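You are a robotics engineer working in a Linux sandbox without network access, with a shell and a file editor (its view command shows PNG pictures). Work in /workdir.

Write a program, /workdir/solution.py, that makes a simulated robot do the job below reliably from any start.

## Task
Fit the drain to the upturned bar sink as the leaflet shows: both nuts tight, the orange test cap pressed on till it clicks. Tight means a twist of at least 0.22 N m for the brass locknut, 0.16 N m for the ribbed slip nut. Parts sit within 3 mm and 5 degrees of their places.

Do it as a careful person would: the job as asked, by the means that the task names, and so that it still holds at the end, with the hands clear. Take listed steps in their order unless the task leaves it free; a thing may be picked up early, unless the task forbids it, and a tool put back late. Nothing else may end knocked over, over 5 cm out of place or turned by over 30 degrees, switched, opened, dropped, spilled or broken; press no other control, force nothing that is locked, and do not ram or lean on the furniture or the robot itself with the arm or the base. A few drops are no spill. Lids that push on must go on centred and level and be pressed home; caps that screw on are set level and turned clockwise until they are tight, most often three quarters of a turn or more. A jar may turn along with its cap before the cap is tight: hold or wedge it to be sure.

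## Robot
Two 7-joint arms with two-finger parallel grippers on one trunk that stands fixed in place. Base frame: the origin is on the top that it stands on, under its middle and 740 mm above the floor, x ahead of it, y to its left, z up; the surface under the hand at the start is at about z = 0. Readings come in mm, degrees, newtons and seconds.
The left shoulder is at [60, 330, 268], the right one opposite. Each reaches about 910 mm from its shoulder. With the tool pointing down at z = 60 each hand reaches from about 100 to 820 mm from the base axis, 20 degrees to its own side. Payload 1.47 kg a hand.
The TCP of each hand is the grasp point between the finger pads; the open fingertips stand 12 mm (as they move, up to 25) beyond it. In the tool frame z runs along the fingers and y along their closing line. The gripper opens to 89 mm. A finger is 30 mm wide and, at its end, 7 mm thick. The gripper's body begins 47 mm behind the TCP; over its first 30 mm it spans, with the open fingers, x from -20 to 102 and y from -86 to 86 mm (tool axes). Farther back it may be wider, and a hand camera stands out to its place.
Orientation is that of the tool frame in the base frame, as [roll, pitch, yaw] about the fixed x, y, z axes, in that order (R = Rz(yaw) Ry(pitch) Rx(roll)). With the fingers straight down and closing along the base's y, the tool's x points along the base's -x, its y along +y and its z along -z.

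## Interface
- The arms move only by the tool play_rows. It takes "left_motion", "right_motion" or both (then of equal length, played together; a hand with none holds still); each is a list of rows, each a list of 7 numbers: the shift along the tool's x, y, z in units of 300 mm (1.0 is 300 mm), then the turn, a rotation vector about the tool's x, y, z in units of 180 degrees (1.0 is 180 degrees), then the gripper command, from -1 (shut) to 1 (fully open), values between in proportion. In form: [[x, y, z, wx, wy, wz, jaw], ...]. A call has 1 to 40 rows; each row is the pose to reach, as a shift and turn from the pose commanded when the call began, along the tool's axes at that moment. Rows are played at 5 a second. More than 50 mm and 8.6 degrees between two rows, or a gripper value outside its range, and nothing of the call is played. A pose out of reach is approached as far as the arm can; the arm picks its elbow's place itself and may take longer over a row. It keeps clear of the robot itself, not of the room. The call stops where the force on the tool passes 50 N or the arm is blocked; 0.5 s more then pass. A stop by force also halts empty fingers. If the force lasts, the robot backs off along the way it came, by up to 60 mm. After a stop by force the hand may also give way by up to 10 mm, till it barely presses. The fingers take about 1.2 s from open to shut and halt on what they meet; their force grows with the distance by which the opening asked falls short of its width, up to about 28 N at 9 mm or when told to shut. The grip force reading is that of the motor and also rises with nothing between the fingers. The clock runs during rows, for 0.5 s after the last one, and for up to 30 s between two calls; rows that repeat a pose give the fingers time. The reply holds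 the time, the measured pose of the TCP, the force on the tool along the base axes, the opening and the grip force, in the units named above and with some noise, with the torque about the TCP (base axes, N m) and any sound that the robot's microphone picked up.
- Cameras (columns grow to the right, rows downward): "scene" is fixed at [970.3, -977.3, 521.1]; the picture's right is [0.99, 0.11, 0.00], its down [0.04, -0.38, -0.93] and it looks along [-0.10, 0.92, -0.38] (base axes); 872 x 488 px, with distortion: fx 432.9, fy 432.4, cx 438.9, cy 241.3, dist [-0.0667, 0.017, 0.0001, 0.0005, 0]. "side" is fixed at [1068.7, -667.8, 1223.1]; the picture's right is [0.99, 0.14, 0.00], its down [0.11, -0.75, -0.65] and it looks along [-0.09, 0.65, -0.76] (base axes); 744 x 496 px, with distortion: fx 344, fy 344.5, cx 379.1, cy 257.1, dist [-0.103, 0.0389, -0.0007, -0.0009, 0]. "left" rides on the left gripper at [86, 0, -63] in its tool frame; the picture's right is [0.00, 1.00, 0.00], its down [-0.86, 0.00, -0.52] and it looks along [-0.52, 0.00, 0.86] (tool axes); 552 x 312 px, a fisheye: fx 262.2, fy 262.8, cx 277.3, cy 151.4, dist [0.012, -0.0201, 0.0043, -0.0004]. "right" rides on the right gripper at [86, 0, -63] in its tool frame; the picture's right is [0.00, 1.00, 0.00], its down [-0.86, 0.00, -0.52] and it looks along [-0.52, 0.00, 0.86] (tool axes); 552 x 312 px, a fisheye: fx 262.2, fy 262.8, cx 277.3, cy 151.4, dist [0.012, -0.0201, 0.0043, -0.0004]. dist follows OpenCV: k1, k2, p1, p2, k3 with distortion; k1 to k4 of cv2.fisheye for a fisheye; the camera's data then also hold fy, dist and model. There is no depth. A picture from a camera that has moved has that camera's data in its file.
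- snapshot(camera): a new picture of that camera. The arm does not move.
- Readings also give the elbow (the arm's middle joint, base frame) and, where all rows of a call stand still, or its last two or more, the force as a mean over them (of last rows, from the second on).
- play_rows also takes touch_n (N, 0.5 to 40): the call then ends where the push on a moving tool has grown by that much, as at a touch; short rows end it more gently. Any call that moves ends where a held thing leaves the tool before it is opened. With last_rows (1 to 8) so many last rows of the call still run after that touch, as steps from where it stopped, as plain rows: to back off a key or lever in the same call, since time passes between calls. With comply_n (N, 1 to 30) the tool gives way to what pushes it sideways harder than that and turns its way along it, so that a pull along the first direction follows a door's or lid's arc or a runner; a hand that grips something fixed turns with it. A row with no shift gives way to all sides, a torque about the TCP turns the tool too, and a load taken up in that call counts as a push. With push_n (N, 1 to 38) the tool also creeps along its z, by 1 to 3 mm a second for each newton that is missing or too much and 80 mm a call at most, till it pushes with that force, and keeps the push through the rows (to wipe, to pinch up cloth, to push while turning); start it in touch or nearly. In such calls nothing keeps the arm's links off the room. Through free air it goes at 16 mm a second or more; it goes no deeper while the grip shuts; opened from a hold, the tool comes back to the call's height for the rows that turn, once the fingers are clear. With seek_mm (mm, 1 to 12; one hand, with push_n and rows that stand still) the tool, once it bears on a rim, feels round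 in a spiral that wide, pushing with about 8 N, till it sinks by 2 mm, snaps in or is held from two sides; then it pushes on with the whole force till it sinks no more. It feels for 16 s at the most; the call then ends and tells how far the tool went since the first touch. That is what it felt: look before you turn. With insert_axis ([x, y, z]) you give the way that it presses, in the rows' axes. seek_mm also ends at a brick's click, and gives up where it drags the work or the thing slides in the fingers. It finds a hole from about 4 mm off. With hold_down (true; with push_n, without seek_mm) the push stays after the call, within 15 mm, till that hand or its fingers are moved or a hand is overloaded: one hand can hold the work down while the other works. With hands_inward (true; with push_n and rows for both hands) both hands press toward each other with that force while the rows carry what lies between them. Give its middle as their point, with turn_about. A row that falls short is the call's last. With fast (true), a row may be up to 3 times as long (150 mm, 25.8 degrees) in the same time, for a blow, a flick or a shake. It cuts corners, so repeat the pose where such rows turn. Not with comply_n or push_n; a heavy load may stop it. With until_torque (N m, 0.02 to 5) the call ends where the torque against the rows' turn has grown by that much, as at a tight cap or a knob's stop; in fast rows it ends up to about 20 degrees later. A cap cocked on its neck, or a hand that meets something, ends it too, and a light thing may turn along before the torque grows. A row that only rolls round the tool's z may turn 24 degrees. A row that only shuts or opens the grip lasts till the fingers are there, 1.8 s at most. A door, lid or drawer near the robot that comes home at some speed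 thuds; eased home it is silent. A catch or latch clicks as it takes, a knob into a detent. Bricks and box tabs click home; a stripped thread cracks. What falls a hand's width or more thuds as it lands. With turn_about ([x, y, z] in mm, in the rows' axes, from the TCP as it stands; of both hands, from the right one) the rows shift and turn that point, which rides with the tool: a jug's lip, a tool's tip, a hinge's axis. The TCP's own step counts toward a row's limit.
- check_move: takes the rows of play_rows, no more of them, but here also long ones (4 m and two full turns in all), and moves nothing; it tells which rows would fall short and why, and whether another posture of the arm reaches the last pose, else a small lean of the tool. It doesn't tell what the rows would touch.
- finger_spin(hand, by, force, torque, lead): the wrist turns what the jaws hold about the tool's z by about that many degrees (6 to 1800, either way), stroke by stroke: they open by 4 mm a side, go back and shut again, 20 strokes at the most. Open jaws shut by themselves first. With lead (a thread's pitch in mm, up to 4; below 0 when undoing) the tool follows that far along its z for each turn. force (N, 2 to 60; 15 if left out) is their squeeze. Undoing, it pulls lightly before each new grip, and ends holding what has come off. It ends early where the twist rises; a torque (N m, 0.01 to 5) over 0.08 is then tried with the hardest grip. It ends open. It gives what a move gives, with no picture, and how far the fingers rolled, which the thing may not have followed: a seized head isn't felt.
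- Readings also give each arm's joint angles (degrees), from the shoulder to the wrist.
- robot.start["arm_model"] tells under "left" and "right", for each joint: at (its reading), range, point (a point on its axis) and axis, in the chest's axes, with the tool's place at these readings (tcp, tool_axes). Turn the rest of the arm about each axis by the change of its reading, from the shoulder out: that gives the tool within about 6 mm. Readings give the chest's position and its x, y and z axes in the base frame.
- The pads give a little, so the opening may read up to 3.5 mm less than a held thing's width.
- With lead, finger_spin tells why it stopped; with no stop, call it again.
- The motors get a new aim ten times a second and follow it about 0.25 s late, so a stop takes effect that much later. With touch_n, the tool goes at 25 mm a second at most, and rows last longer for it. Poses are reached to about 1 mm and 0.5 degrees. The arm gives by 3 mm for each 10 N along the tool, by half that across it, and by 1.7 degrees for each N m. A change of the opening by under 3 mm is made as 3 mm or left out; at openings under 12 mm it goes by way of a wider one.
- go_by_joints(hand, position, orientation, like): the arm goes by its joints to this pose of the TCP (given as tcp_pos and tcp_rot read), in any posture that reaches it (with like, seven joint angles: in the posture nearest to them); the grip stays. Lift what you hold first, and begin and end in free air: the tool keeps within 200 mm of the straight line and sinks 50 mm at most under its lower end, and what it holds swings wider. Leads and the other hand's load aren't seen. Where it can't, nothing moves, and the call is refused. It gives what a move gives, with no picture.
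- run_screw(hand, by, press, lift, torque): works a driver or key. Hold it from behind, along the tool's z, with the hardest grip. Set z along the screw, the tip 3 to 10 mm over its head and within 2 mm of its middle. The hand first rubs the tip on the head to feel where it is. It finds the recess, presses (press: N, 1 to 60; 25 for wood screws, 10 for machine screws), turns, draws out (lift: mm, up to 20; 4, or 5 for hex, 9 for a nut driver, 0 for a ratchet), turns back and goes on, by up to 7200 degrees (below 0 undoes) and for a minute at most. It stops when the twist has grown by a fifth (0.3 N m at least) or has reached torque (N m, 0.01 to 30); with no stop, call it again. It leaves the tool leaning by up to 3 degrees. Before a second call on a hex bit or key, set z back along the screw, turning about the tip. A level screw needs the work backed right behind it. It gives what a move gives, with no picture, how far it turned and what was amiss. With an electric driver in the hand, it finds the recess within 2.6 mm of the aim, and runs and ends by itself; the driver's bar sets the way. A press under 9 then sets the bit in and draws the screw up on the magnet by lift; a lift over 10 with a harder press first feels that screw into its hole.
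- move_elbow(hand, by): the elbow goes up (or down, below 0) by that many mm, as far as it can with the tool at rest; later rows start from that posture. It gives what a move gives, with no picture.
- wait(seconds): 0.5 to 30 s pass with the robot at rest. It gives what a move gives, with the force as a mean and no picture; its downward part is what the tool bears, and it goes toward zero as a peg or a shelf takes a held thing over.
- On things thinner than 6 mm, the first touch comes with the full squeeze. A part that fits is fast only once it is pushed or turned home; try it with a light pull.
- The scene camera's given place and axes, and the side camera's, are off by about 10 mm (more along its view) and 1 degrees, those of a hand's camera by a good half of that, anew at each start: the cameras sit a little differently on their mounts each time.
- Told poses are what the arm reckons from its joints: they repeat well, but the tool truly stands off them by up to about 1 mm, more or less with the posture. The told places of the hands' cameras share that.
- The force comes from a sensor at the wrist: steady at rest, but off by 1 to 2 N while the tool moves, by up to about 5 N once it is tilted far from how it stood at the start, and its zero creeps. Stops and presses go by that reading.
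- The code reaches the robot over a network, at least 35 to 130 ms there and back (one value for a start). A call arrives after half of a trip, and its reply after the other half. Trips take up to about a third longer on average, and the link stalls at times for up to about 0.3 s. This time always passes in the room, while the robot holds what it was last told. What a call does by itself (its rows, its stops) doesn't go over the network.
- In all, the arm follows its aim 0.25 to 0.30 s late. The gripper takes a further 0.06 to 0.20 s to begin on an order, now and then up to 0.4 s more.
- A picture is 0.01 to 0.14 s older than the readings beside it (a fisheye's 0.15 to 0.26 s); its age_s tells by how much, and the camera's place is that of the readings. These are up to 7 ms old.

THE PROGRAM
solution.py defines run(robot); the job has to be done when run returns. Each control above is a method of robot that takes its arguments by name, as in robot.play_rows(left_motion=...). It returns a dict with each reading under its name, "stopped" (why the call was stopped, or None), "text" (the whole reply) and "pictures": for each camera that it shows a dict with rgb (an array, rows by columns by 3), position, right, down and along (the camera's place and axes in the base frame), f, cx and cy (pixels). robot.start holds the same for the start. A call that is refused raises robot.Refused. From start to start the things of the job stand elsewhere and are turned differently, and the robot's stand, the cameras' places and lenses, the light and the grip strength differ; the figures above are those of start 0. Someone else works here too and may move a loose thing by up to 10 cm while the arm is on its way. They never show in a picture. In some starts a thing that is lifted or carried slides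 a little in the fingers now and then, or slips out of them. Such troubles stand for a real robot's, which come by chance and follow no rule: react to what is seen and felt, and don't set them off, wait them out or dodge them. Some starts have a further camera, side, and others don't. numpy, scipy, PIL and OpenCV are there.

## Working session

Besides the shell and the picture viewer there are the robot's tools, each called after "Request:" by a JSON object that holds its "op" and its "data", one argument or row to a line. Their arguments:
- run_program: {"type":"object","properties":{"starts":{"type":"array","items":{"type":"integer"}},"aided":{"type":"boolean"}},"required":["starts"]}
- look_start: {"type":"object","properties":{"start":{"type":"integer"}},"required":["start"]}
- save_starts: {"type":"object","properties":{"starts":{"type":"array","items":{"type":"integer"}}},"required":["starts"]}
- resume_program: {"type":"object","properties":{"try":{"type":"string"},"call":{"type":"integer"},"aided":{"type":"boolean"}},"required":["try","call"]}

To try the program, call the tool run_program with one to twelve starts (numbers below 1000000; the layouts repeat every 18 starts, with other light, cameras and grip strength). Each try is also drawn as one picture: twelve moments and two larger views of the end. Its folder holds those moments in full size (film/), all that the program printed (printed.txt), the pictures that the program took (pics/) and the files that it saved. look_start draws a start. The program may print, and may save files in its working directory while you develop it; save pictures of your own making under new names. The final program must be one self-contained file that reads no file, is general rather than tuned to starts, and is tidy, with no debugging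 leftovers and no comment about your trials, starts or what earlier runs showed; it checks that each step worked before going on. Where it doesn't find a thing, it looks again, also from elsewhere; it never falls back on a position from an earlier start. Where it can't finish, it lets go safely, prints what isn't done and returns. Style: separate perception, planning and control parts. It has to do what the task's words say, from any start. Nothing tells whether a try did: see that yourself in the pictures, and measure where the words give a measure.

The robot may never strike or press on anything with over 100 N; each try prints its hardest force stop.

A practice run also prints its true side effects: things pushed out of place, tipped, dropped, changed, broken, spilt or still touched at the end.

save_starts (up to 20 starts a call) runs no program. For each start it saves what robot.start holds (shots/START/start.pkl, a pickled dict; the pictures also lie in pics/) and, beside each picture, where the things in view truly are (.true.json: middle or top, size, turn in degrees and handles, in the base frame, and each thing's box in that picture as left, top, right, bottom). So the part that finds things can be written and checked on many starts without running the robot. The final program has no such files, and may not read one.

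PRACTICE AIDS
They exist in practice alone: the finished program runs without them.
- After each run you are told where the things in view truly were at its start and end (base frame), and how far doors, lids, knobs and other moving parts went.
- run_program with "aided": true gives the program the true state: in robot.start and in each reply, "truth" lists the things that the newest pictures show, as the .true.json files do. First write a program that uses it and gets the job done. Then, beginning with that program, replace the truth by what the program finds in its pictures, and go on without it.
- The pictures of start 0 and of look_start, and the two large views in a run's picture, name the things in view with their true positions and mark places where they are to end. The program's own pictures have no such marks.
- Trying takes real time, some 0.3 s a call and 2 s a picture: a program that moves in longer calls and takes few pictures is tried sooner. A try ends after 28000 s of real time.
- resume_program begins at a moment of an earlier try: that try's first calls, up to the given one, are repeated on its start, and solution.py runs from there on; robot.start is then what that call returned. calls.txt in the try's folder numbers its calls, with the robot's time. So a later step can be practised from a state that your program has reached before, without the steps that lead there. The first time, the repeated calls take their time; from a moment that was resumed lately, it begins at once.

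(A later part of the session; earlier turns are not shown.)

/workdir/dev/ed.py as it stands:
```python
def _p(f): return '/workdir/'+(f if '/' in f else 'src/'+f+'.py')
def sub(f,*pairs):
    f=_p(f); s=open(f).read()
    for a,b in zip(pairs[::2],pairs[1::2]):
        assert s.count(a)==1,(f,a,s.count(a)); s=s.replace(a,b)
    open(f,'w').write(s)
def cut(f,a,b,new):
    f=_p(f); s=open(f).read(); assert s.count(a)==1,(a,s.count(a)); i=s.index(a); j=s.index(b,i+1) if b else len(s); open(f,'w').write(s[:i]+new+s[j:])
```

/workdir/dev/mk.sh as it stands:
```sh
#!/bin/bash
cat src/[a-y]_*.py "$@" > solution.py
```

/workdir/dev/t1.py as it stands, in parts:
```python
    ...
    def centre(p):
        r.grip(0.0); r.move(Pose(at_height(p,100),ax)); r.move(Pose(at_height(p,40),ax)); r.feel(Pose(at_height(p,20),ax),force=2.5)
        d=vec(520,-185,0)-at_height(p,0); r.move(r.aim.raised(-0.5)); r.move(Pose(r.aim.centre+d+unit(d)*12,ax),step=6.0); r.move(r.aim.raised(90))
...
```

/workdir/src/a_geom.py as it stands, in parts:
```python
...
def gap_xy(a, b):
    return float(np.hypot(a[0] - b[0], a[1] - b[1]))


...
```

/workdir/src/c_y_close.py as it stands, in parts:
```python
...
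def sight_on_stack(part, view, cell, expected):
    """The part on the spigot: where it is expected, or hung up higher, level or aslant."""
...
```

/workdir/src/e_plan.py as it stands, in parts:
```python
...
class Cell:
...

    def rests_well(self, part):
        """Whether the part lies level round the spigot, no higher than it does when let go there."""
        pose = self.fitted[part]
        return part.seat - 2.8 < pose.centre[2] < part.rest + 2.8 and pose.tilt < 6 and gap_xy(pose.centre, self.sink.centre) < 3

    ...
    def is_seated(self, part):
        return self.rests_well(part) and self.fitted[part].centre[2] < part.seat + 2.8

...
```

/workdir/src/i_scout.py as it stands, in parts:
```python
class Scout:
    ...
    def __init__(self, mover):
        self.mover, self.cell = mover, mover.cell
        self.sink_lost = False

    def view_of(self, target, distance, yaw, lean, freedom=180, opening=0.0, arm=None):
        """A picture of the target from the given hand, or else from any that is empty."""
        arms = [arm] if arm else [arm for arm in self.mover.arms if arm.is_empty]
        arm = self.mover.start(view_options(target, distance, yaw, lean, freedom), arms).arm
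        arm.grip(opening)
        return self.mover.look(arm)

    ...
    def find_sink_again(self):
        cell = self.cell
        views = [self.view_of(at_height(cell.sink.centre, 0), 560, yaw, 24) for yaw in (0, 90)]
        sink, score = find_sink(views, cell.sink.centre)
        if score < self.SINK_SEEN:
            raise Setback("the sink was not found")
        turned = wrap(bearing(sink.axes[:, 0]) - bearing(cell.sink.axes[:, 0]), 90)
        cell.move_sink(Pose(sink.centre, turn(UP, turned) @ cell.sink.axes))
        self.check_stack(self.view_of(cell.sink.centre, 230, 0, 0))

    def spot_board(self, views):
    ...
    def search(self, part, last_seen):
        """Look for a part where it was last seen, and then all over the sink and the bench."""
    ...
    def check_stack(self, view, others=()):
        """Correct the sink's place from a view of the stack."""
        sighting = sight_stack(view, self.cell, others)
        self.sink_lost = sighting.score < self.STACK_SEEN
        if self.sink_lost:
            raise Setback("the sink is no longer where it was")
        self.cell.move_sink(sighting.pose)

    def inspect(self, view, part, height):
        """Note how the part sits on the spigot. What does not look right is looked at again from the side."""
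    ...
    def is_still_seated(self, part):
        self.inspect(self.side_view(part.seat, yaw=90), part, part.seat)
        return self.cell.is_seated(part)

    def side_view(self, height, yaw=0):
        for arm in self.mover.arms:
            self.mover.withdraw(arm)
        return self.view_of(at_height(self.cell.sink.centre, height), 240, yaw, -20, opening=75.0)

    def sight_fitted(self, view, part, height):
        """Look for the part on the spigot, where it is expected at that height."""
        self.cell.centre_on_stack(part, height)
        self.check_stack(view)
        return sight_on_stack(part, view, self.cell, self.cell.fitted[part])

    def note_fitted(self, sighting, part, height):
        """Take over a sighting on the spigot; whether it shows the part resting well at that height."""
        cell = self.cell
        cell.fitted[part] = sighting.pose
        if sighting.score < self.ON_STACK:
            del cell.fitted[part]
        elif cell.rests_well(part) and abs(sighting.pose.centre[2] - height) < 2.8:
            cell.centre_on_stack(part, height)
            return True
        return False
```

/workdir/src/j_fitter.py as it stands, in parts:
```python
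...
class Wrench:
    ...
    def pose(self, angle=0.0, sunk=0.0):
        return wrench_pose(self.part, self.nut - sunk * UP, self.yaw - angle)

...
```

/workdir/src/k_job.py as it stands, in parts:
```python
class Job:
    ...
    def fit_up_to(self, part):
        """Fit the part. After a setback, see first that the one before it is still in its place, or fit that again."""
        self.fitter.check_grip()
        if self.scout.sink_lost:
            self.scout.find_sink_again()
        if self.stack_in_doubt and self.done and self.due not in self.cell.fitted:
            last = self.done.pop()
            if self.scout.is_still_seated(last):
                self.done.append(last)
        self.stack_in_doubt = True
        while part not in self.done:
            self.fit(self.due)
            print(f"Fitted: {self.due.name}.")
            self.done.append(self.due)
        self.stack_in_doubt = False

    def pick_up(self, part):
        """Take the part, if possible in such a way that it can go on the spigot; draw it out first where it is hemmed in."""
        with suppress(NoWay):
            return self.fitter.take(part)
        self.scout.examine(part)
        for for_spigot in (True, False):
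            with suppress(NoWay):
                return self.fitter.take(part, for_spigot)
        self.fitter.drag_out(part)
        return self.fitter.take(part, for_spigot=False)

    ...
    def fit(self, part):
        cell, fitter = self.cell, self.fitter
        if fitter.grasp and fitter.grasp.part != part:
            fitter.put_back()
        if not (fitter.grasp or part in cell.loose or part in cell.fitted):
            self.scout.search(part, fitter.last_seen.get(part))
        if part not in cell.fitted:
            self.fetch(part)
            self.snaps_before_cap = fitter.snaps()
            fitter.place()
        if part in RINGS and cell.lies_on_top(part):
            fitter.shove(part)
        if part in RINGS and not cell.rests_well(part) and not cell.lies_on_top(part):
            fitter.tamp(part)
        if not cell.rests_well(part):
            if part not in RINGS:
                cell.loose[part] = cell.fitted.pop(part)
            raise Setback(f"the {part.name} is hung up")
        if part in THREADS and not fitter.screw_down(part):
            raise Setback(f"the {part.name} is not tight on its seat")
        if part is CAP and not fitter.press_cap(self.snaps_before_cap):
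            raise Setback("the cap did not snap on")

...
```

View /workdir/pics/m.png

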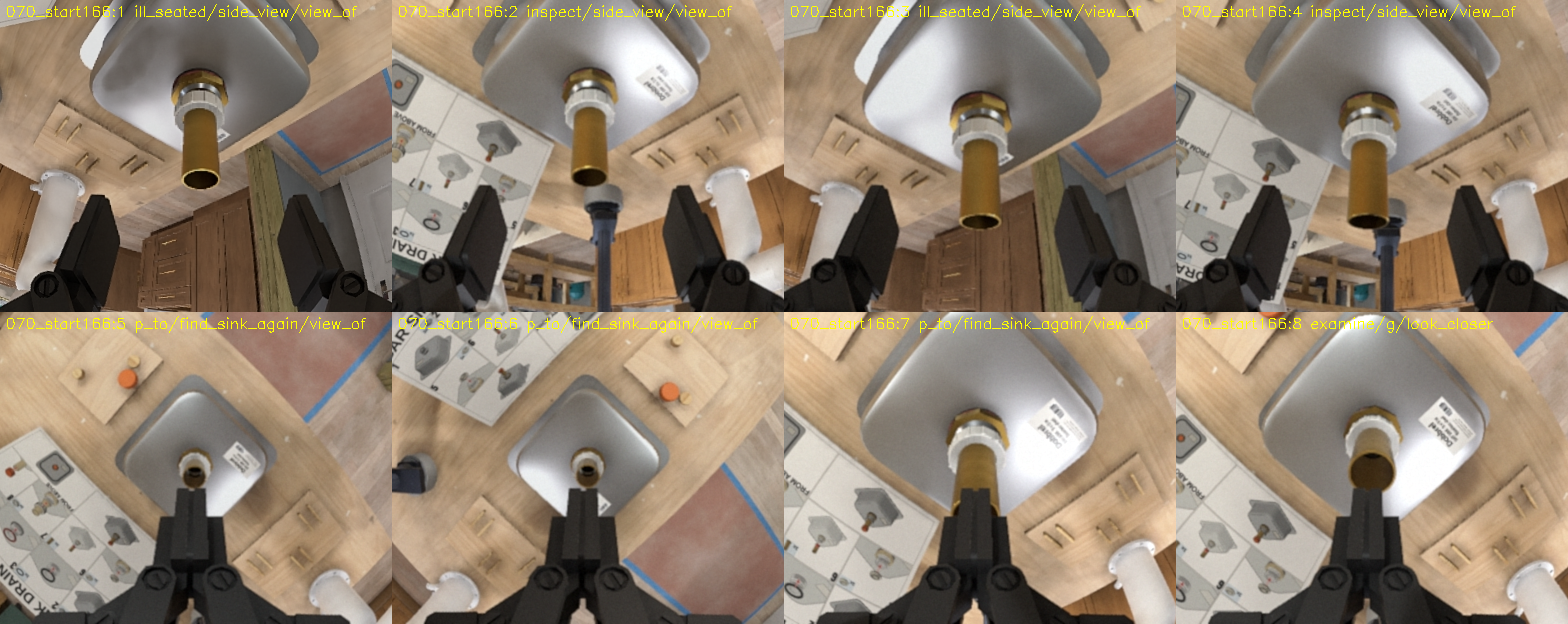

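```bash
cd /workdir; python - <<'E'
exec(open('dev/ed.py').read())
sub('i_scout',
'''        self.check_stack(self.view_of(cell.sink.centre, 230, 0, 0))
''','''        self.sink_lost = False
''',
'''        self.inspect(self.side_view(part.seat, yaw=90), part, part.seat)
        return self.cell.is_seated(part)
''','''        views = (self.side_view(part.seat, yaw) for yaw in (90, 0))
        return any(self.note_fitted(self.sight_fitted(view, part, part.seat), part, part.seat) for view in views)
''',
'''        self.check_stack(view)
        return sight_on_stack(''','''        with suppress(Setback):  # a missing part spoils the view of the stack as much as a moved sink does
            self.check_stack(view)
        return sight_on_stack(''',
'elif cell.rests_well(part) and abs(sighting.pose.centre[2] - height) < 2.8:','elif cell.rests_well(part) and -4.5 < sighting.pose.centre[2] - height < 2.8:')
sub('e_plan','return part.seat - 2.8 < pose.centre[2] < part.rest + 2.8','return part.seat - 4.5 < pose.centre[2] < part.rest + 2.8',
'''    def rests_well(self, part):
''','''    def is_on_stack(self, part):
        return part in self.fitted or (part in self.loose and gap_xy(self.loose[part].centre, self.sink.centre) < 30)

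    def rests_well(self, part):
''')
sub('k_job',
'''        if self.stack_in_doubt and self.done and self.due not in self.cell.fitted:
            last = self.done.pop()
            if self.scout.is_still_seated(last):
                self.done.append(last)
''','''        if self.stack_in_doubt and self.done:
            self.locate(self.due)
            if not self.cell.is_on_stack(self.due) and not self.scout.is_still_seated(self.done[-1]):
                self.done.pop()
''',
'''        if not (fitter.grasp or part in cell.loose or part in cell.fitted):
            self.scout.search(part, fitter.last_seen.get(part))
''','''        self.locate(part)
''',
'''    def pick_up(self, part):
''','''    def locate(self, part):
        if not (self.fitter.grasp or part in self.cell.loose or part in self.cell.fitted):
            self.scout.search(part, self.fitter.last_seen.get(part))

    def pick_up(self, part):
''')
E
cat src/k_job.py | sed -n 1,110p; cat src/c_x_find.py
```

```text
class Job:
    """The steps in the leaflet's order; a step that does not work out is tried again from what is then seen."""
    MOST_SETBACKS = 14
    MISHAPS = (Setback, ValueError, LookupError)  # the last two arise where a picture gives nothing to work with

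    def __init__(self, robot):
        self.cell = Cell()
        self.mover = Mover(robot, self.cell)
        self.scout = Scout(self.mover)
        self.fitter = Fitter(self.mover, self.scout)
        self.done = []
        self.stack_in_doubt = False
        self.snaps_before_cap = 0

    def run(self):
        try:
            self.persist(self.scout.survey)
            self.persist(self.mover.unhook, self.scout.survey)
            self.persist(self.scout.calibrate_left, self.scout.survey)
            for part in PARTS:
                self.persist(lambda: self.fit_up_to(part), self.start_afresh)
        except self.MISHAPS as setback:
            print(f"Stopped: {setback}. Not done: {', '.join(part.name for part in PARTS if part not in self.done)}.")
        self.clear_hands()

    def persist(self, step, start_afresh=None):
        """Try a step until it works out, afresh after every third setback."""
        stale = False
        for attempt in itertools.count():
            try:
                for arm in self.mover.arms if attempt else ():
                    self.mover.withdraw(arm)
                if stale and start_afresh:
                    start_afresh()
                stale = False
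                return step()
            except self.MISHAPS as setback:
                if attempt == self.MOST_SETBACKS:
                    raise
                stale = stale or attempt % 3 == 2
                print(f"Setback: {setback}.")

    @property
    def due(self):
        return PARTS[len(self.done)]

    def start_afresh(self):
        """Empty the hands, put the arms away and forget where the part that is due and the sink were seen."""
        self.clear_hands()
        self.cell.loose.pop(self.due, None)
        self.scout.sink_lost = True

    def fit_up_to(self, part):
        """Fit the part. After a setback, see first that the one before it is still in its place, or fit that again."""
        self.fitter.check_grip()
        if self.scout.sink_lost:
            self.scout.find_sink_again()
        if self.stack_in_doubt and self.done:
            self.locate(self.due)
            if not self.cell.is_on_stack(self.due) and not self.scout.is_still_seated(self.done[-1]):
                self.done.pop()
        self.stack_in_doubt = True
        while part not in self.done:
            self.fit(self.due)
            print(f"Fitted: {self.due.name}.")
            self.done.append(self.due)
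        self.stack_in_doubt = False

    def locate(self, part):
        if not (self.fitter.grasp or part in self.cell.loose or part in self.cell.fitted):
            self.scout.search(part, self.fitter.last_seen.get(part))

    def pick_up(self, part):
        """Take the part, if possible in such a way that it can go on the spigot; draw it out first where it is hemmed in."""
        with suppress(NoWay):
            return self.fitter.take(part)
        self.scout.examine(part)
        for for_spigot in (True, False):
            with suppress(NoWay):
                return self.fitter.take(part, for_spigot)
        self.fitter.drag_out(part)
        return self.fitter.take(part, for_spigot=False)

    def fetch(self, part):
        fitter = self.fitter
        if fitter.grasp is None:
            self.pick_up(part)
        if not fitter.can_place() and part is not TAILPIECE and fitter.grasp.held.tilt < 130:
            fitter.hand_over()
        if not fitter.can_place():
            fitter.lay_ready()
            fitter.take(part)

    def fit(self, part):
        cell, fitter = self.cell, self.fitter
        if fitter.grasp and fitter.grasp.part != part:
            fitter.put_back()
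        self.locate(part)
        if part not in cell.fitted:
            self.fetch(part)
            self.snaps_before_cap = fitter.snaps()
            fitter.place()
        if part in RINGS and cell.lies_on_top(part):
            fitter.shove(part)
        if part in RINGS and not cell.rests_well(part) and not cell.lies_on_top(part):
            fitter.tamp(part)
        if not cell.rests_well(part):
            if part not in RINGS:


COLOURS = {
    "black": lambda red, yellow, light: ramp(light, -0.35, -0.75) * ramp(np.maximum(red, yellow), 0.18, 0.06),
    "red": lambda red, yellow, light: ramp(red - yellow, 0.08, 0.22) * ramp(yellow, 0.22, 0.08) * ramp(red, 0.05, 0.15),
    "orange": lambda red, yellow, light: ramp(red, 0.15, 0.28) * ramp(yellow, -0.06, 0.06) * ramp(red - 0.6 * yellow, -0.02, 0.08),
    "brass": lambda red, yellow, light: ramp(yellow - red, 0.08, 0.2) * ramp(yellow, 0.02, 0.1),
    "white": lambda red, yellow, light: ramp(red + yellow, -0.07, -0.18) * ramp(light, -1.1, -0.6),
    "pale": lambda red, yellow, light: ramp(red + yellow, 0.02, -0.06) * ramp(light, -1.1, -0.6)}


@dataclass
class Sighting:
    pose: Pose
    score: float  # colour contrast plus agreement of the edges, each 0 to 1


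def colour_map(view, colour, wood):
    return COLOURS[colour](*np.moveaxis(view.tones - wood, 2, 0)).astype(np.float32)


def steel_map(view, part):
    """For each pixel: how much it has the part's colour and stands out from the smooth steel round it."""
    size = part.shape.radius * view.focal[0] / max(view.frame.centre[2] - BOWL_TOP, 90)
    steel = cv2.medianBlur(view.image.astype(np.uint8), 2 * int(1.8 * size) + 1)
    change = np.log((cv2.GaussianBlur(view.image, (0, 0), 0.6) + 8) / (steel + 8.0))
    if part.colour == "white":
        return colour_map(view, "pale", view.wood) * ramp(change[..., 2], 0.04, 0.14).astype(np.float32)
    return colour_map(view, part.colour, view.wood) * ramp(np.abs(change).max(axis=2), 0.04, 0.12).astype(np.float32)


def local_wood(view, bench_mask):
    """For each pixel, the tones of the bare wood around it."""
    change = view.tones - view.wood
    weight = bench_mask * np.exp(-np.sum((change / vec(0.12, 0.1, 0.6)) ** 2, axis=2, dtype=np.float32))
    total = cv2.blur(np.dstack([change * weight[..., None], weight]).astype(np.float32), (71, 71))
    return view.wood + total[..., :3] / (total[..., 3:] + 0.03)


def evidence(shape, pose, view, colours, shifts, others=()):
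    """For each shift in the picture: the colour contrast of the shape with its surroundings, and its outline."""
    outline = Outline(shape, pose, view, others)
    surface = pose.place(shape.surface(pose.local(view.frame.centre)))
    seen = unobstructed(surface, view, others)
    if np.sum(seen) < max(6, 0.3 * len(seen)) or np.sum(outline.outer) < 10:
        return np.zeros(len(shifts)), None
    margin = 1.5 + 1.5 * view.focal[0] / np.linalg.norm(pose.centre - view.frame.centre)
    beyond = (outline.pixels + margin * outline.normals)[outline.outer]
    inside, outside = (sample(colours, pixels[:, None] + shifts).mean(axis=0) for pixels in (view.project(surface[seen]), beyond))
    return inside - outside, outline


def judge(shape, pose, view, colours, others=()):
    contrast, outline = evidence(shape, pose, view, colours, np.zeros((1, 2)), others)
    return Sighting(pose, contrast[0] + outline.agreement() if outline else 0.0)


def best_move(shape, pose, view, colours, moves, others=()):
    """The best of the poses that the moves lead to."""
    shifts = view.project(pose.centre + moves) - view.project(pose.centre)
    contrast, outline = evidence(shape, pose, view, colours, shifts, others)
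    scores = contrast + outline.support(shifts) if outline else contrast
    return Sighting(Pose(pose.centre + moves[np.argmax(scores)], pose.axes), scores.max())


def disc(radius, step):
    grid = step * np.arange(-int(radius / step), int(radius / step) + 1)
    return np.array([(x, y, 0) for x in grid for y in grid if np.hypot(x, y) <= radius])


def resting_axes(part, any_way):
    """Ways in which a part may lie; with `any_way`, also those that only a fall would leave it in."""
    tilts = [(0, 1)] + ([(92, 24)] if part is TAILPIECE else [] if part in RINGS else [(20, 6)])
    if any_way and part is not TAILPIECE:
        tilts += [(20, 6), (45, 10)] if part in RINGS else [(45, 10)] if part is WASHER else [(180, 1), (90, 12)]
    spins = (0, 15, 30) if part.shape.flats else (0,)
    return [turn(heading(360 * i / count), tilt) @ turn(UP, spin) for tilt, count in tilts for i in range(count) for spin in spins]


def colour_spots(part, view, colours, level, count=4):
    """Pixels at the middles of the patches that have the part's colour and about its size."""
    size = part.shape.radius * view.focal[0] / (view.frame.centre[2] - level)
    blurred = cv2.GaussianBlur(colours, (0, 0), 0.7 * size)
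    rows, columns = np.nonzero((blurred == ndimage.maximum_filter(blurred, int(2 * size) + 1)) & (blurred > 0.04))
    return np.column_stack([columns, rows])[np.argsort(-blurred[rows, columns])[:count]].astype(float)


def sight_at(part, view, colours, pixel, levels, any_way=False):
    """The part's likeliest pose near a pixel, resting on one of the levels."""
    shape, found = part.shape, []
    for level, axes in itertools.product(levels, resting_axes(part, any_way)):
        centre = view.ground(pixel, level - shape.lowest(Pose(np.zeros(3), axes)))
        step = max(np.linalg.norm(centre - view.frame.centre) / view.focal[0], 1.5)
        edge_on = abs(unit(centre - view.frame.centre) @ axes[:, 2]) < 0.4  # it would then match any straight line
        if not edge_on or axes[2, 2] > 0.99 or part is TAILPIECE:
            found.append(best_move(shape, Pose(centre, axes), view, colours, disc(shape.radius + 4, step)))
    found = sorted(found, key=lambda sighting: -sighting.score)[:4]
    tilt = 2 if part in RINGS and not any_way else 8
    poses = [sighting.pose for sighting in found] + ([found[0].pose.reversed()] if 60 < found[0].pose.tilt < 120 else [])
    fitted = [fit(shape, pose, [view], (6, 6, 3, tilt, tilt, 10), reaches=(3, 2, 2, 1.5)) for pose in poses]
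    return max((judge(shape, pose, view, colours) for pose in fitted), key=lambda sighting: sighting.score)


def sight_loose(part, view, cell, any_way=False):
    """Sightings of a part that lies on the bench."""
    ground = view.ground(view.coarse_pixels(), 10.0)
    local = cell.bench.local(ground)
    bare = np.all((local[..., :2] < 0) & (local[..., :2] > -vec(BENCH_DEPTH, BENCH_WIDTH)), axis=-1)
    for block in cell.screens():
        bare &= ~block.hides(ground, view.frame.centre)
    bare = view.full_size(bare) & view.open_pixels
    colours = colour_map(view, part.colour, local_wood(view, bare)) * bare
    levels = ((RAIL_TOP, 4.0) if any_way else (RAIL_TOP,)) if part in RINGS else (4.0,)
    return [sight_at(part, view, colours, pixel, levels, any_way) for pixel in colour_spots(part, view, colours, 0.0)]


def sight_on_sink(part, view, cell):
    """Sightings of a part that has fallen on the top of the bowl or on the rim round it. Steel glints, so they count for less."""
    colours, found = steel_map(view, part) * view.open_pixels, []
    for level, half in ((BOWL_TOP, BOWL_HALF), (2.0, RIM_HALF + 10)):
        ground = view.ground(view.coarse_pixels(), level + 5)
        inside = np.all(np.abs(cell.sink.local(ground)[..., :2]) < half, axis=-1)
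        inside &= ~(SPIGOT.bounds(cell.sink) if level == BOWL_TOP else cell.bowl(-8)).hides(ground, view.frame.centre)
        spots = colour_spots(part, view, colours * view.full_size(inside), level, count=7)
        found += [sight_at(part, view, colours, pixel, (level,), any_way=True) for pixel in spots]
    return [Sighting(seen.pose, seen.score - 0.1) for seen in found if gap_xy(seen.pose.centre, cell.sink.centre) > 12]
```

```bash
cd /workdir && ls && ls src dev && wc -l src/* && dev/mk.sh && python dev/fake.py 17 1 2>&1 | tail -20
```

```text
dev
log.txt
pics
runs
shots
solution.py
src
start0
dev:
aid.py
aid2.py
arm.py
b1.py
b2.py
b3.py
b4.py
b5.py
b6.py
b7.py
b8.py
ba.py
bak
base.py
calls.py
cam.py
cont.py
cont.sh
crop.py
drops.py
ed.py
f1.py
f2.py
f3.py
f4.py
f5.py
f6.py
f7.py
fake.py
g1.py
g2.py
g3.py
g4.py
g5.py
g6.py
g7.py
g8.py
gbj.py
get.py
h1.py
h2.py
h3.py
h4.py
h5.py
h6.py
h7.py
lib.py
mk.sh
mont.py
mount_l0.npy
mount_r0.npy
mounts.pkl
mp.py
mq.py
ov_arm.py
res.py
slides.py
sum.py
t1.py
t2.py
t3.py
t4.py
trace.py
v.py
v1.py
v2.py
x1.py
x2.py
x3.py
x4.py
x5.py
x5lib.py
x6.py
x7.py
x8.py
x9.py

src:
a_geom.py
b_parts.py
c_view.py
c_workplace.py
c_x_find.py
c_y_close.py
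d_kin.py
e_plan.py
f_grasp.py
g_arm.py
h_mover.py
i_scout.py
j_fitter.py
k_job.py
    61 src/a_geom.py
   285 src/b_parts.py
   191 src/c_view.py
   107 src/c_workplace.py
   126 src/c_x_find.py
   127 src/c_y_close.py
   265 src/d_kin.py
   248 src/e_plan.py
   276 src/f_grasp.py
   114 src/g_arm.py
   141 src/h_mover.py
   170 src/i_scout.py
   469 src/j_fitter.py
   131 src/k_job.py
  2711 total
Stopped: the slip nut did not take the thread. Not done: slip nut, test cap.
17 5 calls 265 34s vi:L4/0 vi:L2/0 vi:L1/0 vi:L2/0 go:R4/0 pl:R3/0 go:L4/0 pl:L2/0 go:L7/5 pl:L2/0 st:R3/0 go:L19/1 pl:L3/0 go:R15/11 pl:R3/0 go:L8/0 pl:L2/0 st:R5/0 ha:R11/0(12s) ha:L6/0 se:L5/0
Stopped: the slip nut did not take the thread. Not done: slip nut, test cap.
1 5 calls 272 35s pi:R27/3 vi:L13/12 vi:L17/15 vi:L7/6 vi:L14/10 go:R18/0 pl:R3/0 go:R2/0 pl:R3/0 go:R15/12 pl:R2/0 st:R3/0 go:L14/11 pl:L12/0 go:L3/0 pl:L4/0 go:L12/11 pl:L3/0 st:R9/0 ha:R10/4(8s) ha:L19/2 se:L66/61
```

```bash
cd /workdir && cat src/j_fitter.py
```

```text
@dataclass
class Grasp:
    part: Part
    arm: Arm
    held: Pose    # the part in the tool frame
    origin: Pose  # where the part lay
    width: float
    failed_yaws: list = field(default_factory=list)


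class Fitter:
    """The handwork: taking, placing, screwing down and pressing on."""
    MOST_TURNS, HARDEST_PRESS = 5.0, 44.0

    def __init__(self, mover, scout):
        self.mover, self.scout, self.cell = mover, scout, mover.cell
        self.grasp = None
        self.failed_grasps, self.placing_costs, self.last_seen = [], {}, {}
        self.tamp_angles = itertools.cycle((0, 0, 90, 45))

    def take(self, part, for_spigot=True):
        """Pick a part up, as a rule in such a way that it can go on the spigot."""
        cell, views, part = self.cell, [], self.as_it_lies(part)

        def surcharge(arm, option):
            return self.placing_cost(arm, part, cell.loose[part].within(option.poses[-1])) if for_spigot else 0.0

        self.last_seen[part] = cell.loose[part].centre
        across = bearing(cell.bench.axes[:, 0]) if self.on_rails(part) else None
        arm = self.go_to_part(part, across, surcharge)
        for _ in range(6):
            self.scout.look_closer(arm, part, views)
            part = self.as_it_lies(part)
            across = rail_bearing(views[0], cell.loose[part]) - 90 if self.on_rails(part) else None
            option = self.nearby_grasp(arm, part, across, surcharge)
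            if option is None:
                arm, views = self.go_to_part(part, across, surcharge), []
                continue
            was_near = np.linalg.norm(option.poses[1].centre - arm.tool.centre) < 8
            arm.grip(part.width + PRE_OPEN)
            arm.settle(option.poses[1])
            if was_near:
                return self.close_on(arm, part, option)
        raise Setback(f"the {part.name} is not seen in the same place twice")

    def on_rails(self, part):
        return part in RINGS and abs(part.shape.lowest(self.cell.loose[part]) - RAIL_TOP) < 5

    def lies_flat(self, part):
        return self.cell.loose[part].tilt < 8 and not self.on_rails(part)

    def as_it_lies(self, part):
        """The part with the grip that suits it: flat on a top, the thin friction ring can be had only by its wall."""
        if part != FRICTION_RING:
            return part
        return FRICTION_RING_BY_WALL if self.lies_flat(part) else FRICTION_RING

    def placing_cost(self, arm, part, held):
        """How awkward it is for the arm to bring the part to the spigot, held like that; endless where it cannot."""
        if held.tilt < (180 - WASHER_LEAN if part is WASHER else 95):
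            return np.inf
        key = arm.name, part, part.offset, round(bearing(held.axis[[0, 2]]) / 6)
        if key not in self.placing_costs:
            self.placing_costs[key] = max(self.mover.planner.least_cost(place_options(self.cell, part, held), [arm]) - 10, 0)
        return self.placing_costs[key]

    def can_place(self):
        return self.placing_cost(self.grasp.arm, self.grasp.part, self.grasp.held) < np.inf

    def go_to_part(self, part, across, surcharge):
        if part is TAILPIECE and self.cell.loose[part].tilt > 120:
            raise Setback(f"the {part.name} stands on its head")
        arm = self.mover.start(grasp_options(self.cell, part, across, self.failed_grasps), self.mover.arms, surcharge=surcharge).arm
        arm.grip(part.width + PRE_OPEN)
        return arm

    def nearby_grasp(self, arm, part, across, surcharge):
        """The best grasp that a short straight move leads to, or None."""
        options, tool = grasp_options(self.cell, part, across, self.failed_grasps), arm.tool
        turns = [np.linalg.norm(turn_between(tool.axes, option.poses[1].axes)) for option in options]
        near = [Plan(option.cost + 0.8 * angle, arm, arm.posture, option) for option, angle in zip(options, turns)
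                if angle < 35 and np.linalg.norm(np.cross(option.poses[1].centre - tool.centre, tool.axis)) < 45]
        clear = (plan for plan in sorted(near, key=lambda plan: plan.cost) if self.mover.is_clear(arm, plan.option.poses[1:]))
        return next((plan.option for plan in surcharged(clear, surcharge)), None)

    def close_on(self, arm, part, option):
        """Go down round the part, grip it, lift it and see that it has come along."""
        pose, above, goal = self.cell.loose[part], arm.aim, option.poses[2]
        self.failed_grasps.append(goal)
        if arm.feel(goal.within(option.poses[1]).carried_by(above), step=3.0, force=4.0):
            arm.move(arm.aim.drawn_back(0.5))
            if (goal.centre - arm.tool.centre) @ goal.axis > option.scope + 1.0:
                arm.move(above)
                raise Setback(f"a finger met something beside the {part.name}")
        if part.offset and self.lies_flat(part):
            arm.grip(part.width + 6)
            arm.feel(arm.aim.raised(-4.0), force=2.5)  # a thin ring needs the fingertips right on the top that it lies on
        held = pose.within(arm.tool)
        self.shut_on(arm, part)
        if part.offset and self.on_rails(part):
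            held = self.take_deeper(arm, part, held)
        self.failed_grasps.pop()
        self.grasp = Grasp(part, arm, Pose(vec(held.centre[0], -part.offset, held.centre[2]), held.axes), held.carried_by(arm.tool), arm.opening)
        del self.cell.loose[part]
        on_stack = gap_xy(pose.centre, self.cell.sink.centre) < 12
        arm.move(arm.aim.raised(max(25, on_stack * (self.cell.stack_top() + 10 - part.shape.lowest(pose)))), step=8.0)
        self.mover.move_clear(arm, [arm.aim.drawn_back(50), arm.aim.raised(30)])
        self.check_held(self.mover.look(arm))

    @staticmethod
    def shut_on(arm, part):
        arm.grip(0.0)
        if abs(arm.opening - part.width) > (6.0 if part.offset else 3.5):
            arm.grip(part.width + PRE_OPEN)
            arm.move(arm.aim.drawn_back(50))
            raise Setback(f"the fingers did not close on the {part.name}")

    def take_deeper(self, arm, part, held):
        """Draw a ring that is held by its wall aside till the inner finger clears the rail, and take it lower down."""
        height = arm.tool.centre[2]
        arm.shift(14.0 * arm.tool.axes[:, 1] + 0.5 * UP, step=4.0)
        arm.grip(part.width + 6)
        arm.feel(arm.aim.raised(-6.0))
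        self.shut_on(arm, part)
        return held.carried_by(arm.tool).raised(height - arm.tool.centre[2]).within(arm.tool)

    def sweep(self, options, dip=0.0):
        """Set the shut fingers down, draw them along and lift them off; returns the arm and the way they went."""
        plan = self.mover.start(options, self.mover.arms)
        arm, (above, near, down, away) = plan.arm, plan.option.poses
        arm.grip(0.0)
        arm.settle(near)
        arm.feel(down.within(near).carried_by(arm.aim))
        arm.feel(Pose(at_height(away.centre, arm.aim.centre[2] - dip), away.axes), step=3.0, force=10.0)
        arm.move(arm.aim.raised(60))
        return arm, unit(away.centre - down.centre)

    def drag_out(self, part):
        """Draw a part away from the bowl's wall with a corner of the shut fingers."""
        pose, (_, way) = self.cell.loose[part], self.sweep(drag_options(self.cell, part), dip=0.4)
        self.cell.loose[part] = Pose(pose.centre + DRAG * way, pose.axes)

    def shove(self, part):
        """Push a ring that lies off the middle on the spigot's top till it drops over it."""
        arm, _ = self.sweep(shove_options(self.cell, part))
        arm.grip(75.0)
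        self.scout.inspect(self.mover.look(arm), part, part.rest)

    def check_grip(self):
        """Feel that the part is still between the fingers. One that has gone is looked for below the hand first."""
        grasp = self.grasp
        if grasp and grasp.arm.opening < max(grasp.width - 6, 0.4 * grasp.width):
            self.grasp, self.last_seen[grasp.part] = None, grasp.arm.tool.centre
            self.cell.let_go.add(grasp.part)
            raise Setback(f"the {grasp.part.name} is not in the hand")

    def check_held(self, view):
        """See how the part now sits between the fingers."""
        self.check_grip()
        sighting = sight_held(self.grasp.part, view, self.grasp.held)
        if sighting.score > self.scout.HELD:
            self.grasp.held = sighting.pose.within(view.tool)

    def lay_ready(self):
        """Lay the held part down again, so placed and turned that it can be taken for the spigot."""
        grasp = self.grasp

        def unless_handy(arm, option):
            cell = replace(self.cell, loose={**self.cell.loose, grasp.part: grasp.held.carried_by(option.poses[-1])})
            options = [option for option in grasp_options(cell, grasp.part) if option.cost < 8]
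            return 0.0 if self.mover.planner.least_cost(options, self.mover.arms) < 30 else np.inf

        self.set_down(lay_down_options(self.cell, grasp.part, grasp.held, grasp.origin), unless_handy)

    def hand_over(self):
        """Pass a part that lay the wrong way up to the other hand, which takes it from the right end."""
        mover, grasp = self.mover, self.grasp
        part, giver, taker = grasp.part, grasp.arm, mover.planner.other(grasp.arm)

        def takeovers(tool):
            return takeover_options(part, grasp.held.carried_by(tool), tool)

        def taking_cost(_, option):
            return mover.planner.least_cost(takeovers(option.poses[0]), [taker])

        def placing_cost(arm, option):
            return self.placing_cost(arm, part, grasp.held.carried_by(giver.tool).within(option.poses[1]))

        mover.park(taker)
        mover.start(offer_options(self.cell, grasp.held, np.sign(taker.kin.shoulder[1])), [giver], surcharge=taking_cost)
        self.check_held(mover.look(giver))
        far, near = mover.start(takeovers(giver.tool), [taker], surcharge=placing_cost, staying=giver).option.poses
        taker.grip(part.width + PRE_OPEN)
        taker.settle(near)
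        if taker.feel(taker.aim.drawn_back(-HANDOVER_GAP), step=3.0, force=5.0):
            taker.move(far)
            raise Setback(f"the hands met in passing the {part.name}")
        self.shut_on(taker, part)
        held = grasp.held.carried_by(giver.tool).within(taker.tool)
        self.release(giver)
        self.grasp = Grasp(part, taker, Pose(held.centre * vec(1, 0, 1), held.axes), Pose(grasp.origin.centre), taker.opening)
        giver.move(giver.aim.drawn_back(2 * HANDOVER_GAP))
        self.check_held(mover.look(taker))

    def put_back(self):
        """Set the held part down where it was taken, or else near there."""
        grasp = self.grasp
        tool = grasp.held.carrier(grasp.origin)
        back = Option(0.0, [tool.raised(25).drawn_back(70), tool.raised(25), tool])
        self.set_down([back] + lay_down_options(self.cell, grasp.part, grasp.held, grasp.origin))

    def set_down(self, options, surcharge=None):
        grasp, arm = self.grasp, self.grasp.arm
        above, near, down = self.mover.start(options, [arm], surcharge=surcharge).option.poses
        arm.move(near)
        arm.feel(down.raised(-4))
        self.cell.loose[grasp.part] = grasp.held.carried_by(arm.tool)
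        self.release(arm)
        arm.move(arm.aim.drawn_back(70))

    def release(self, arm):
        arm.grip(self.grasp.part.width + PRE_OPEN)
        self.cell.let_go.add(self.grasp.part)
        self.grasp = None

    def place(self):
        """Lower the held part onto the stack, let it go there and see how it rests."""
        cell, grasp = self.cell, self.grasp
        part, arm = grasp.part, grasp.arm
        self.mover.start(place_options(cell, part, grasp.held, grasp.failed_yaws), [arm])
        target, yaw = self.find_target(self.mover.look(arm)), bearing(arm.tool.axes[:, 1]) + 90
        grasp.failed_yaws.append(yaw)
        for probes in probe_groups(part):
            over, near, down = lowering(cell, part, grasp.held, target, yaw)
            if not self.mover.is_clear(arm, [over, near, down]):
                raise NoWay(f"the {part.name} cannot be lowered as it is held")
            arm.move(over)
            arm.settle(near)
            if self.lower(arm, down.within(near).carried_by(arm.aim), probes):
                break
            arm.move(over)
            self.check_held(self.mover.look(arm))
        else:
            raise Setback(f"the {part.name} did not go on")
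        cell.fitted[part] = grasp.held.carried_by(arm.tool)
        self.last_seen[part] = cell.sink.centre
        self.release(arm)
        back = max(cell.stack_top() + 75 - arm.aim.centre[2], 40)
        self.mover.move_clear(arm, [arm.aim.drawn_back(back), arm.aim.raised(back)])
        self.scout.inspect(self.mover.look(arm), part, part.rest)

    def find_target(self, view):
        """The middle of the stack's top, from a view past the held part."""
        cell, grasp = self.cell, self.grasp
        self.check_held(view)
        hiding = [(grasp.part.shape, grasp.held.carried_by(view.tool))]
        self.scout.check_stack(view, hiding)
        if TAILPIECE not in cell.fitted:
            return cell.sink.centre
        hiding += [(shape, pose) for shape, pose in cell.stack() if shape is not TAILPIECE.shape]
        tube = fit(TAILPIECE.shape, cell.fitted[TAILPIECE], [view], (1.5, 1.5, 0.1, 1, 1, 0.1), hiding)
        return tube.place(vec(0, 0, TAILPIECE.shape.high))

    def lower(self, arm, goal, probes):
        """Feel the part down; where it bears on a rim, try again a little to the side."""
        part, held = self.grasp.part, self.grasp.held
        for offset in probes:
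            aside = Pose(goal.centre + turn(UP, bearing(goal.axes[:, 1]) + 90) @ offset, goal.axes)
            arm.move(Pose(at_height(aside.centre, arm.aim.centre[2]), goal.axes))
            arm.feel(aside)
            on_tips = (part is WASHER or part.offset) and arm.tool.place(fingertip(part.width) * UP)[2] < SPIGOT_TOP + 2.2
            if on_tips or held.carried_by(arm.tool).centre[2] < part.release[1]:
                return True
            arm.move(arm.aim.raised(6.0 if part is SLIP_NUT else 3.0))
        return False

    def tamp(self, part):
        """Push a ring that is hung up on the spigot down with the fingertips."""
        plan = self.mover.start(tamp_options(self.cell, part, next(self.tamp_angles)), self.mover.arms)
        arm, (above, near, *stages) = plan.arm, plan.option.poses
        arm.grip(TAMPS[0][0])
        arm.settle(near)
        aim = arm.aim
        for (opening, _), down in zip(TAMPS, stages):
            arm.grip(opening)
            arm.feel(down.within(near).carried_by(aim), step=2.5, force=8.0)
            arm.move(arm.aim.raised(2.0))
        arm.move(above)
        arm.grip(75.0)
        self.scout.inspect(self.mover.look(arm), part, part.rest)

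    def screw_down(self, part):
        """Turn a nut that rests on its thread stroke by stroke until it is tight; whether it is then seen on its seat."""
        thread, nut = THREADS[part], at_height(self.cell.sink.centre, self.cell.fitted[part].centre[2])
        plan = self.mover.start_right_handed(wrench_options(part, Pose(nut, self.cell.fitted[part].axes)))
        arm, (far, near, first), stroke = plan.arm, plan.option.poses[:3], plan.option.scope
        arm.grip(part.width + 11)
        self.scout.check_stack(self.mover.look(arm))
        nut = at_height(self.cell.sink.centre, nut[2])
        wrench = Wrench(arm, part, nut, bearing(first.axes[:, 1]) + 90)
        arm.settle(wrench.pose().drawn_back(55))
        if not wrench.engage():
            arm.move(near)
            raise Setback(f"the fingers did not get round the {part.name}")
        for count in itertools.count():
            tight = wrench.stroke(stroke)
            self.cell.fitted[part] = wrench.nut_pose()
            wrench.go_back()
            if tight or wrench.turned >= 360 * self.MOST_TURNS:
                break
            if count == 0 and wrench.pull(self.cell.stack_top() + 10):
                self.turn_over(wrench)
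                raise Setback(f"the {part.name} did not take the thread")
        arm.move(wrench.pose().drawn_back(55))
        view = self.mover.look(arm)
        arm.move(far)
        self.scout.inspect(view, part, part.seat)
        return tight and self.cell.is_seated(part)

    def turn_over(self, wrench):
        """Turn over the nut that the wrench has lifted off: it looks much the same upside down, but then takes no thread."""
        arm, part, pose = wrench.arm, wrench.part, wrench.nut_pose().turned_over()
        self.grasp = Grasp(part, arm, pose.within(arm.tool), self.cell.fitted.pop(part).turned_over(), arm.opening)
        self.mover.move_clear(arm, [arm.aim.raised(40)])
        self.hand_over()

    def press_cap(self, snaps_before):
        """Press the cap home with the shut fingertips, harder and harder until it is heard to snap."""
        top = self.cell.fitted[CAP].place(vec(0, 0, CAP.shape.high))
        plan = self.mover.start(press_options(top), self.mover.arms)
        arm, (high, near, deep) = plan.arm, plan.option.poses
        arm.grip(0.0)
        arm.settle(near)
        idle = arm.force[2]
        arm.feel(near.raised(-12))
        for _ in range(14):
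            push = arm.force[2] - idle
            if push > self.HARDEST_PRESS or (self.snaps() > snaps_before and push > 15):
                break
            if arm.play([arm.aim.raised(-2.0)] * 2):
                break
        arm.move(high)
        arm.grip(60.0)
        self.scout.inspect(self.mover.look(arm), CAP, CAP.seat)
        return self.cell.is_seated(CAP) and self.snaps() > snaps_before

    def snaps(self):
        return sum(arm.snaps for arm in self.mover.arms)


class Wrench:
    """A hand used as a wrench on a nut. `angle` counts clockwise from where a stroke begins."""
    LAST_PACE, CREEP, SNUG = 6.0, 1.5, 0.15

    def __init__(self, arm, part, nut, yaw):
        self.arm, self.part, self.thread = arm, part, THREADS[part]
        self.nut, self.yaw, self.angle, self.turned = nut, yaw, 0.0, 0.0
        self.idle = 0.0

    def pose(self, angle=0.0, sunk=0.0):
        return wrench_pose(self.part, self.nut - sunk * UP, self.yaw - angle)

    def nut_pose(self):
        return Pose(self.nut, turn(UP, self.yaw - self.angle + 22.5))

    def pull(self, height):
        """Pull lightly at the nut; whether it came off up to that height. One that had dropped past its thread catches on it."""
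        arm = self.arm
        arm.move(arm.aim.raised(2.5))  # keeps the fingertips off the ring under the locknut
        self.grip()
        start = arm.tool.centre[2]
        caught = arm.feel(arm.aim.raised(height - self.part.shape.low - self.nut[2]))
        risen = arm.tool.centre[2] - start
        if not caught:
            self.nut = self.nut + risen * UP
            return True
        if risen > 4:
            self.nut, self.turned = at_height(self.nut, self.part.rest), 0.0
        self.let_go()
        arm.move(self.pose(self.angle))
        return False

    def engage(self):
        self.arm.feel(self.pose(), step=3.0, force=5.0)
        return np.linalg.norm(self.arm.tool.centre - self.pose().centre) < 4

    def grip(self):
        self.idle = self.arm.twist_about(self.nut)
        self.arm.grip(0.0)
        if abs(self.arm.opening - self.part.width) > 5:
            self.let_go()
            raise Setback(f"the fingers did not close on the {self.part.name}")

    def let_go(self):
        self.arm.grip(self.part.width + 11)

    def sinking(self, degrees):
        return min(self.thread.pitch * degrees / 360, self.nut[2] - self.part.seat)

    def stroke(self, end):
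        """Turn the nut through a stroke and let go of it; whether it has proved tight."""
        self.grip()
        while self.angle < end - self.CREEP and self.turn_to(end):
            self.grip_anew()
            if self.tighten(end + STROKE_RESERVE) and self.twist_released() > self.thread.enough:
                return True
            self.grip_anew()
        self.let_go()
        return False

    def grip_anew(self):
        self.let_go()
        self.arm.move(self.pose(self.angle))
        self.grip()

    def twist_released(self):
        """Let go; the twist that thereby falls away is the nut's own, whatever the sensor's zero has done."""
        gripped = self.steady_twist()
        self.let_go()
        return gripped - self.steady_twist()

    def steady_twist(self):
        twists = []
        for _ in range(3):
            self.arm.rest()
            twists.append(self.twist())
        return np.mean(twists)

    def turn_to(self, end):
        """Turn the nut on, following its thread; whether it became snug before the end."""
        start = self.angle
        nearly_home = self.nut[2] - self.sinking(end - start) < self.part.seat + 1.5
        angles = np.linspace(start, end, int((end - start) / (self.LAST_PACE if nearly_home else self.thread.pace)) + 2)[1:]
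        stopped = self.arm.play([self.pose(angle, self.sinking(angle - start)) for angle in angles], until_torque=self.SNUG)
        self.advance(wrap(self.yaw - 90 - bearing(self.arm.tool.axes[:, 1]) - (start + end) / 2) + (start + end) / 2 if stopped else end)
        return stopped is not None

    def advance(self, angle):
        self.nut = self.nut - UP * self.sinking(angle - self.angle)
        self.turned, self.angle = self.turned + angle - self.angle, angle

    def twist(self):
        return self.arm.twist_about(self.nut) - self.idle

    def tighten(self, end):
        """Creep on, leaning on the nut so that the sink stays put; whether the twist wanted was reached and kept."""
        firm_steps = slack_steps = 0
        while self.angle < end - self.CREEP and slack_steps < 7:
            self.arm.play([self.pose(self.angle + self.CREEP, 2.5)])
            self.advance(self.angle + self.CREEP)
            twist = self.twist()
            if twist > self.thread.enough:
                self.arm.rest()
                twist = min(twist, self.twist())
            firm_steps += twist > self.thread.enough
            slack_steps += twist < self.SNUG
            if twist > self.thread.twist or firm_steps == 4:
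                return True
        return False

    def go_back(self):
        """Turn the open hand back to the stroke's start, or to the first of the nut's flats after it."""
        start = self.angle % 45 if self.part.shape.flats else 0.0
        angles = np.linspace(self.angle, start, int((self.angle - start) / (1.25 * self.thread.pace)) + 2)
        if self.arm.play([self.pose(angle) for angle in angles]):
            raise Setback(f"the open hand caught on the {self.part.name}")
        self.angle = start
```

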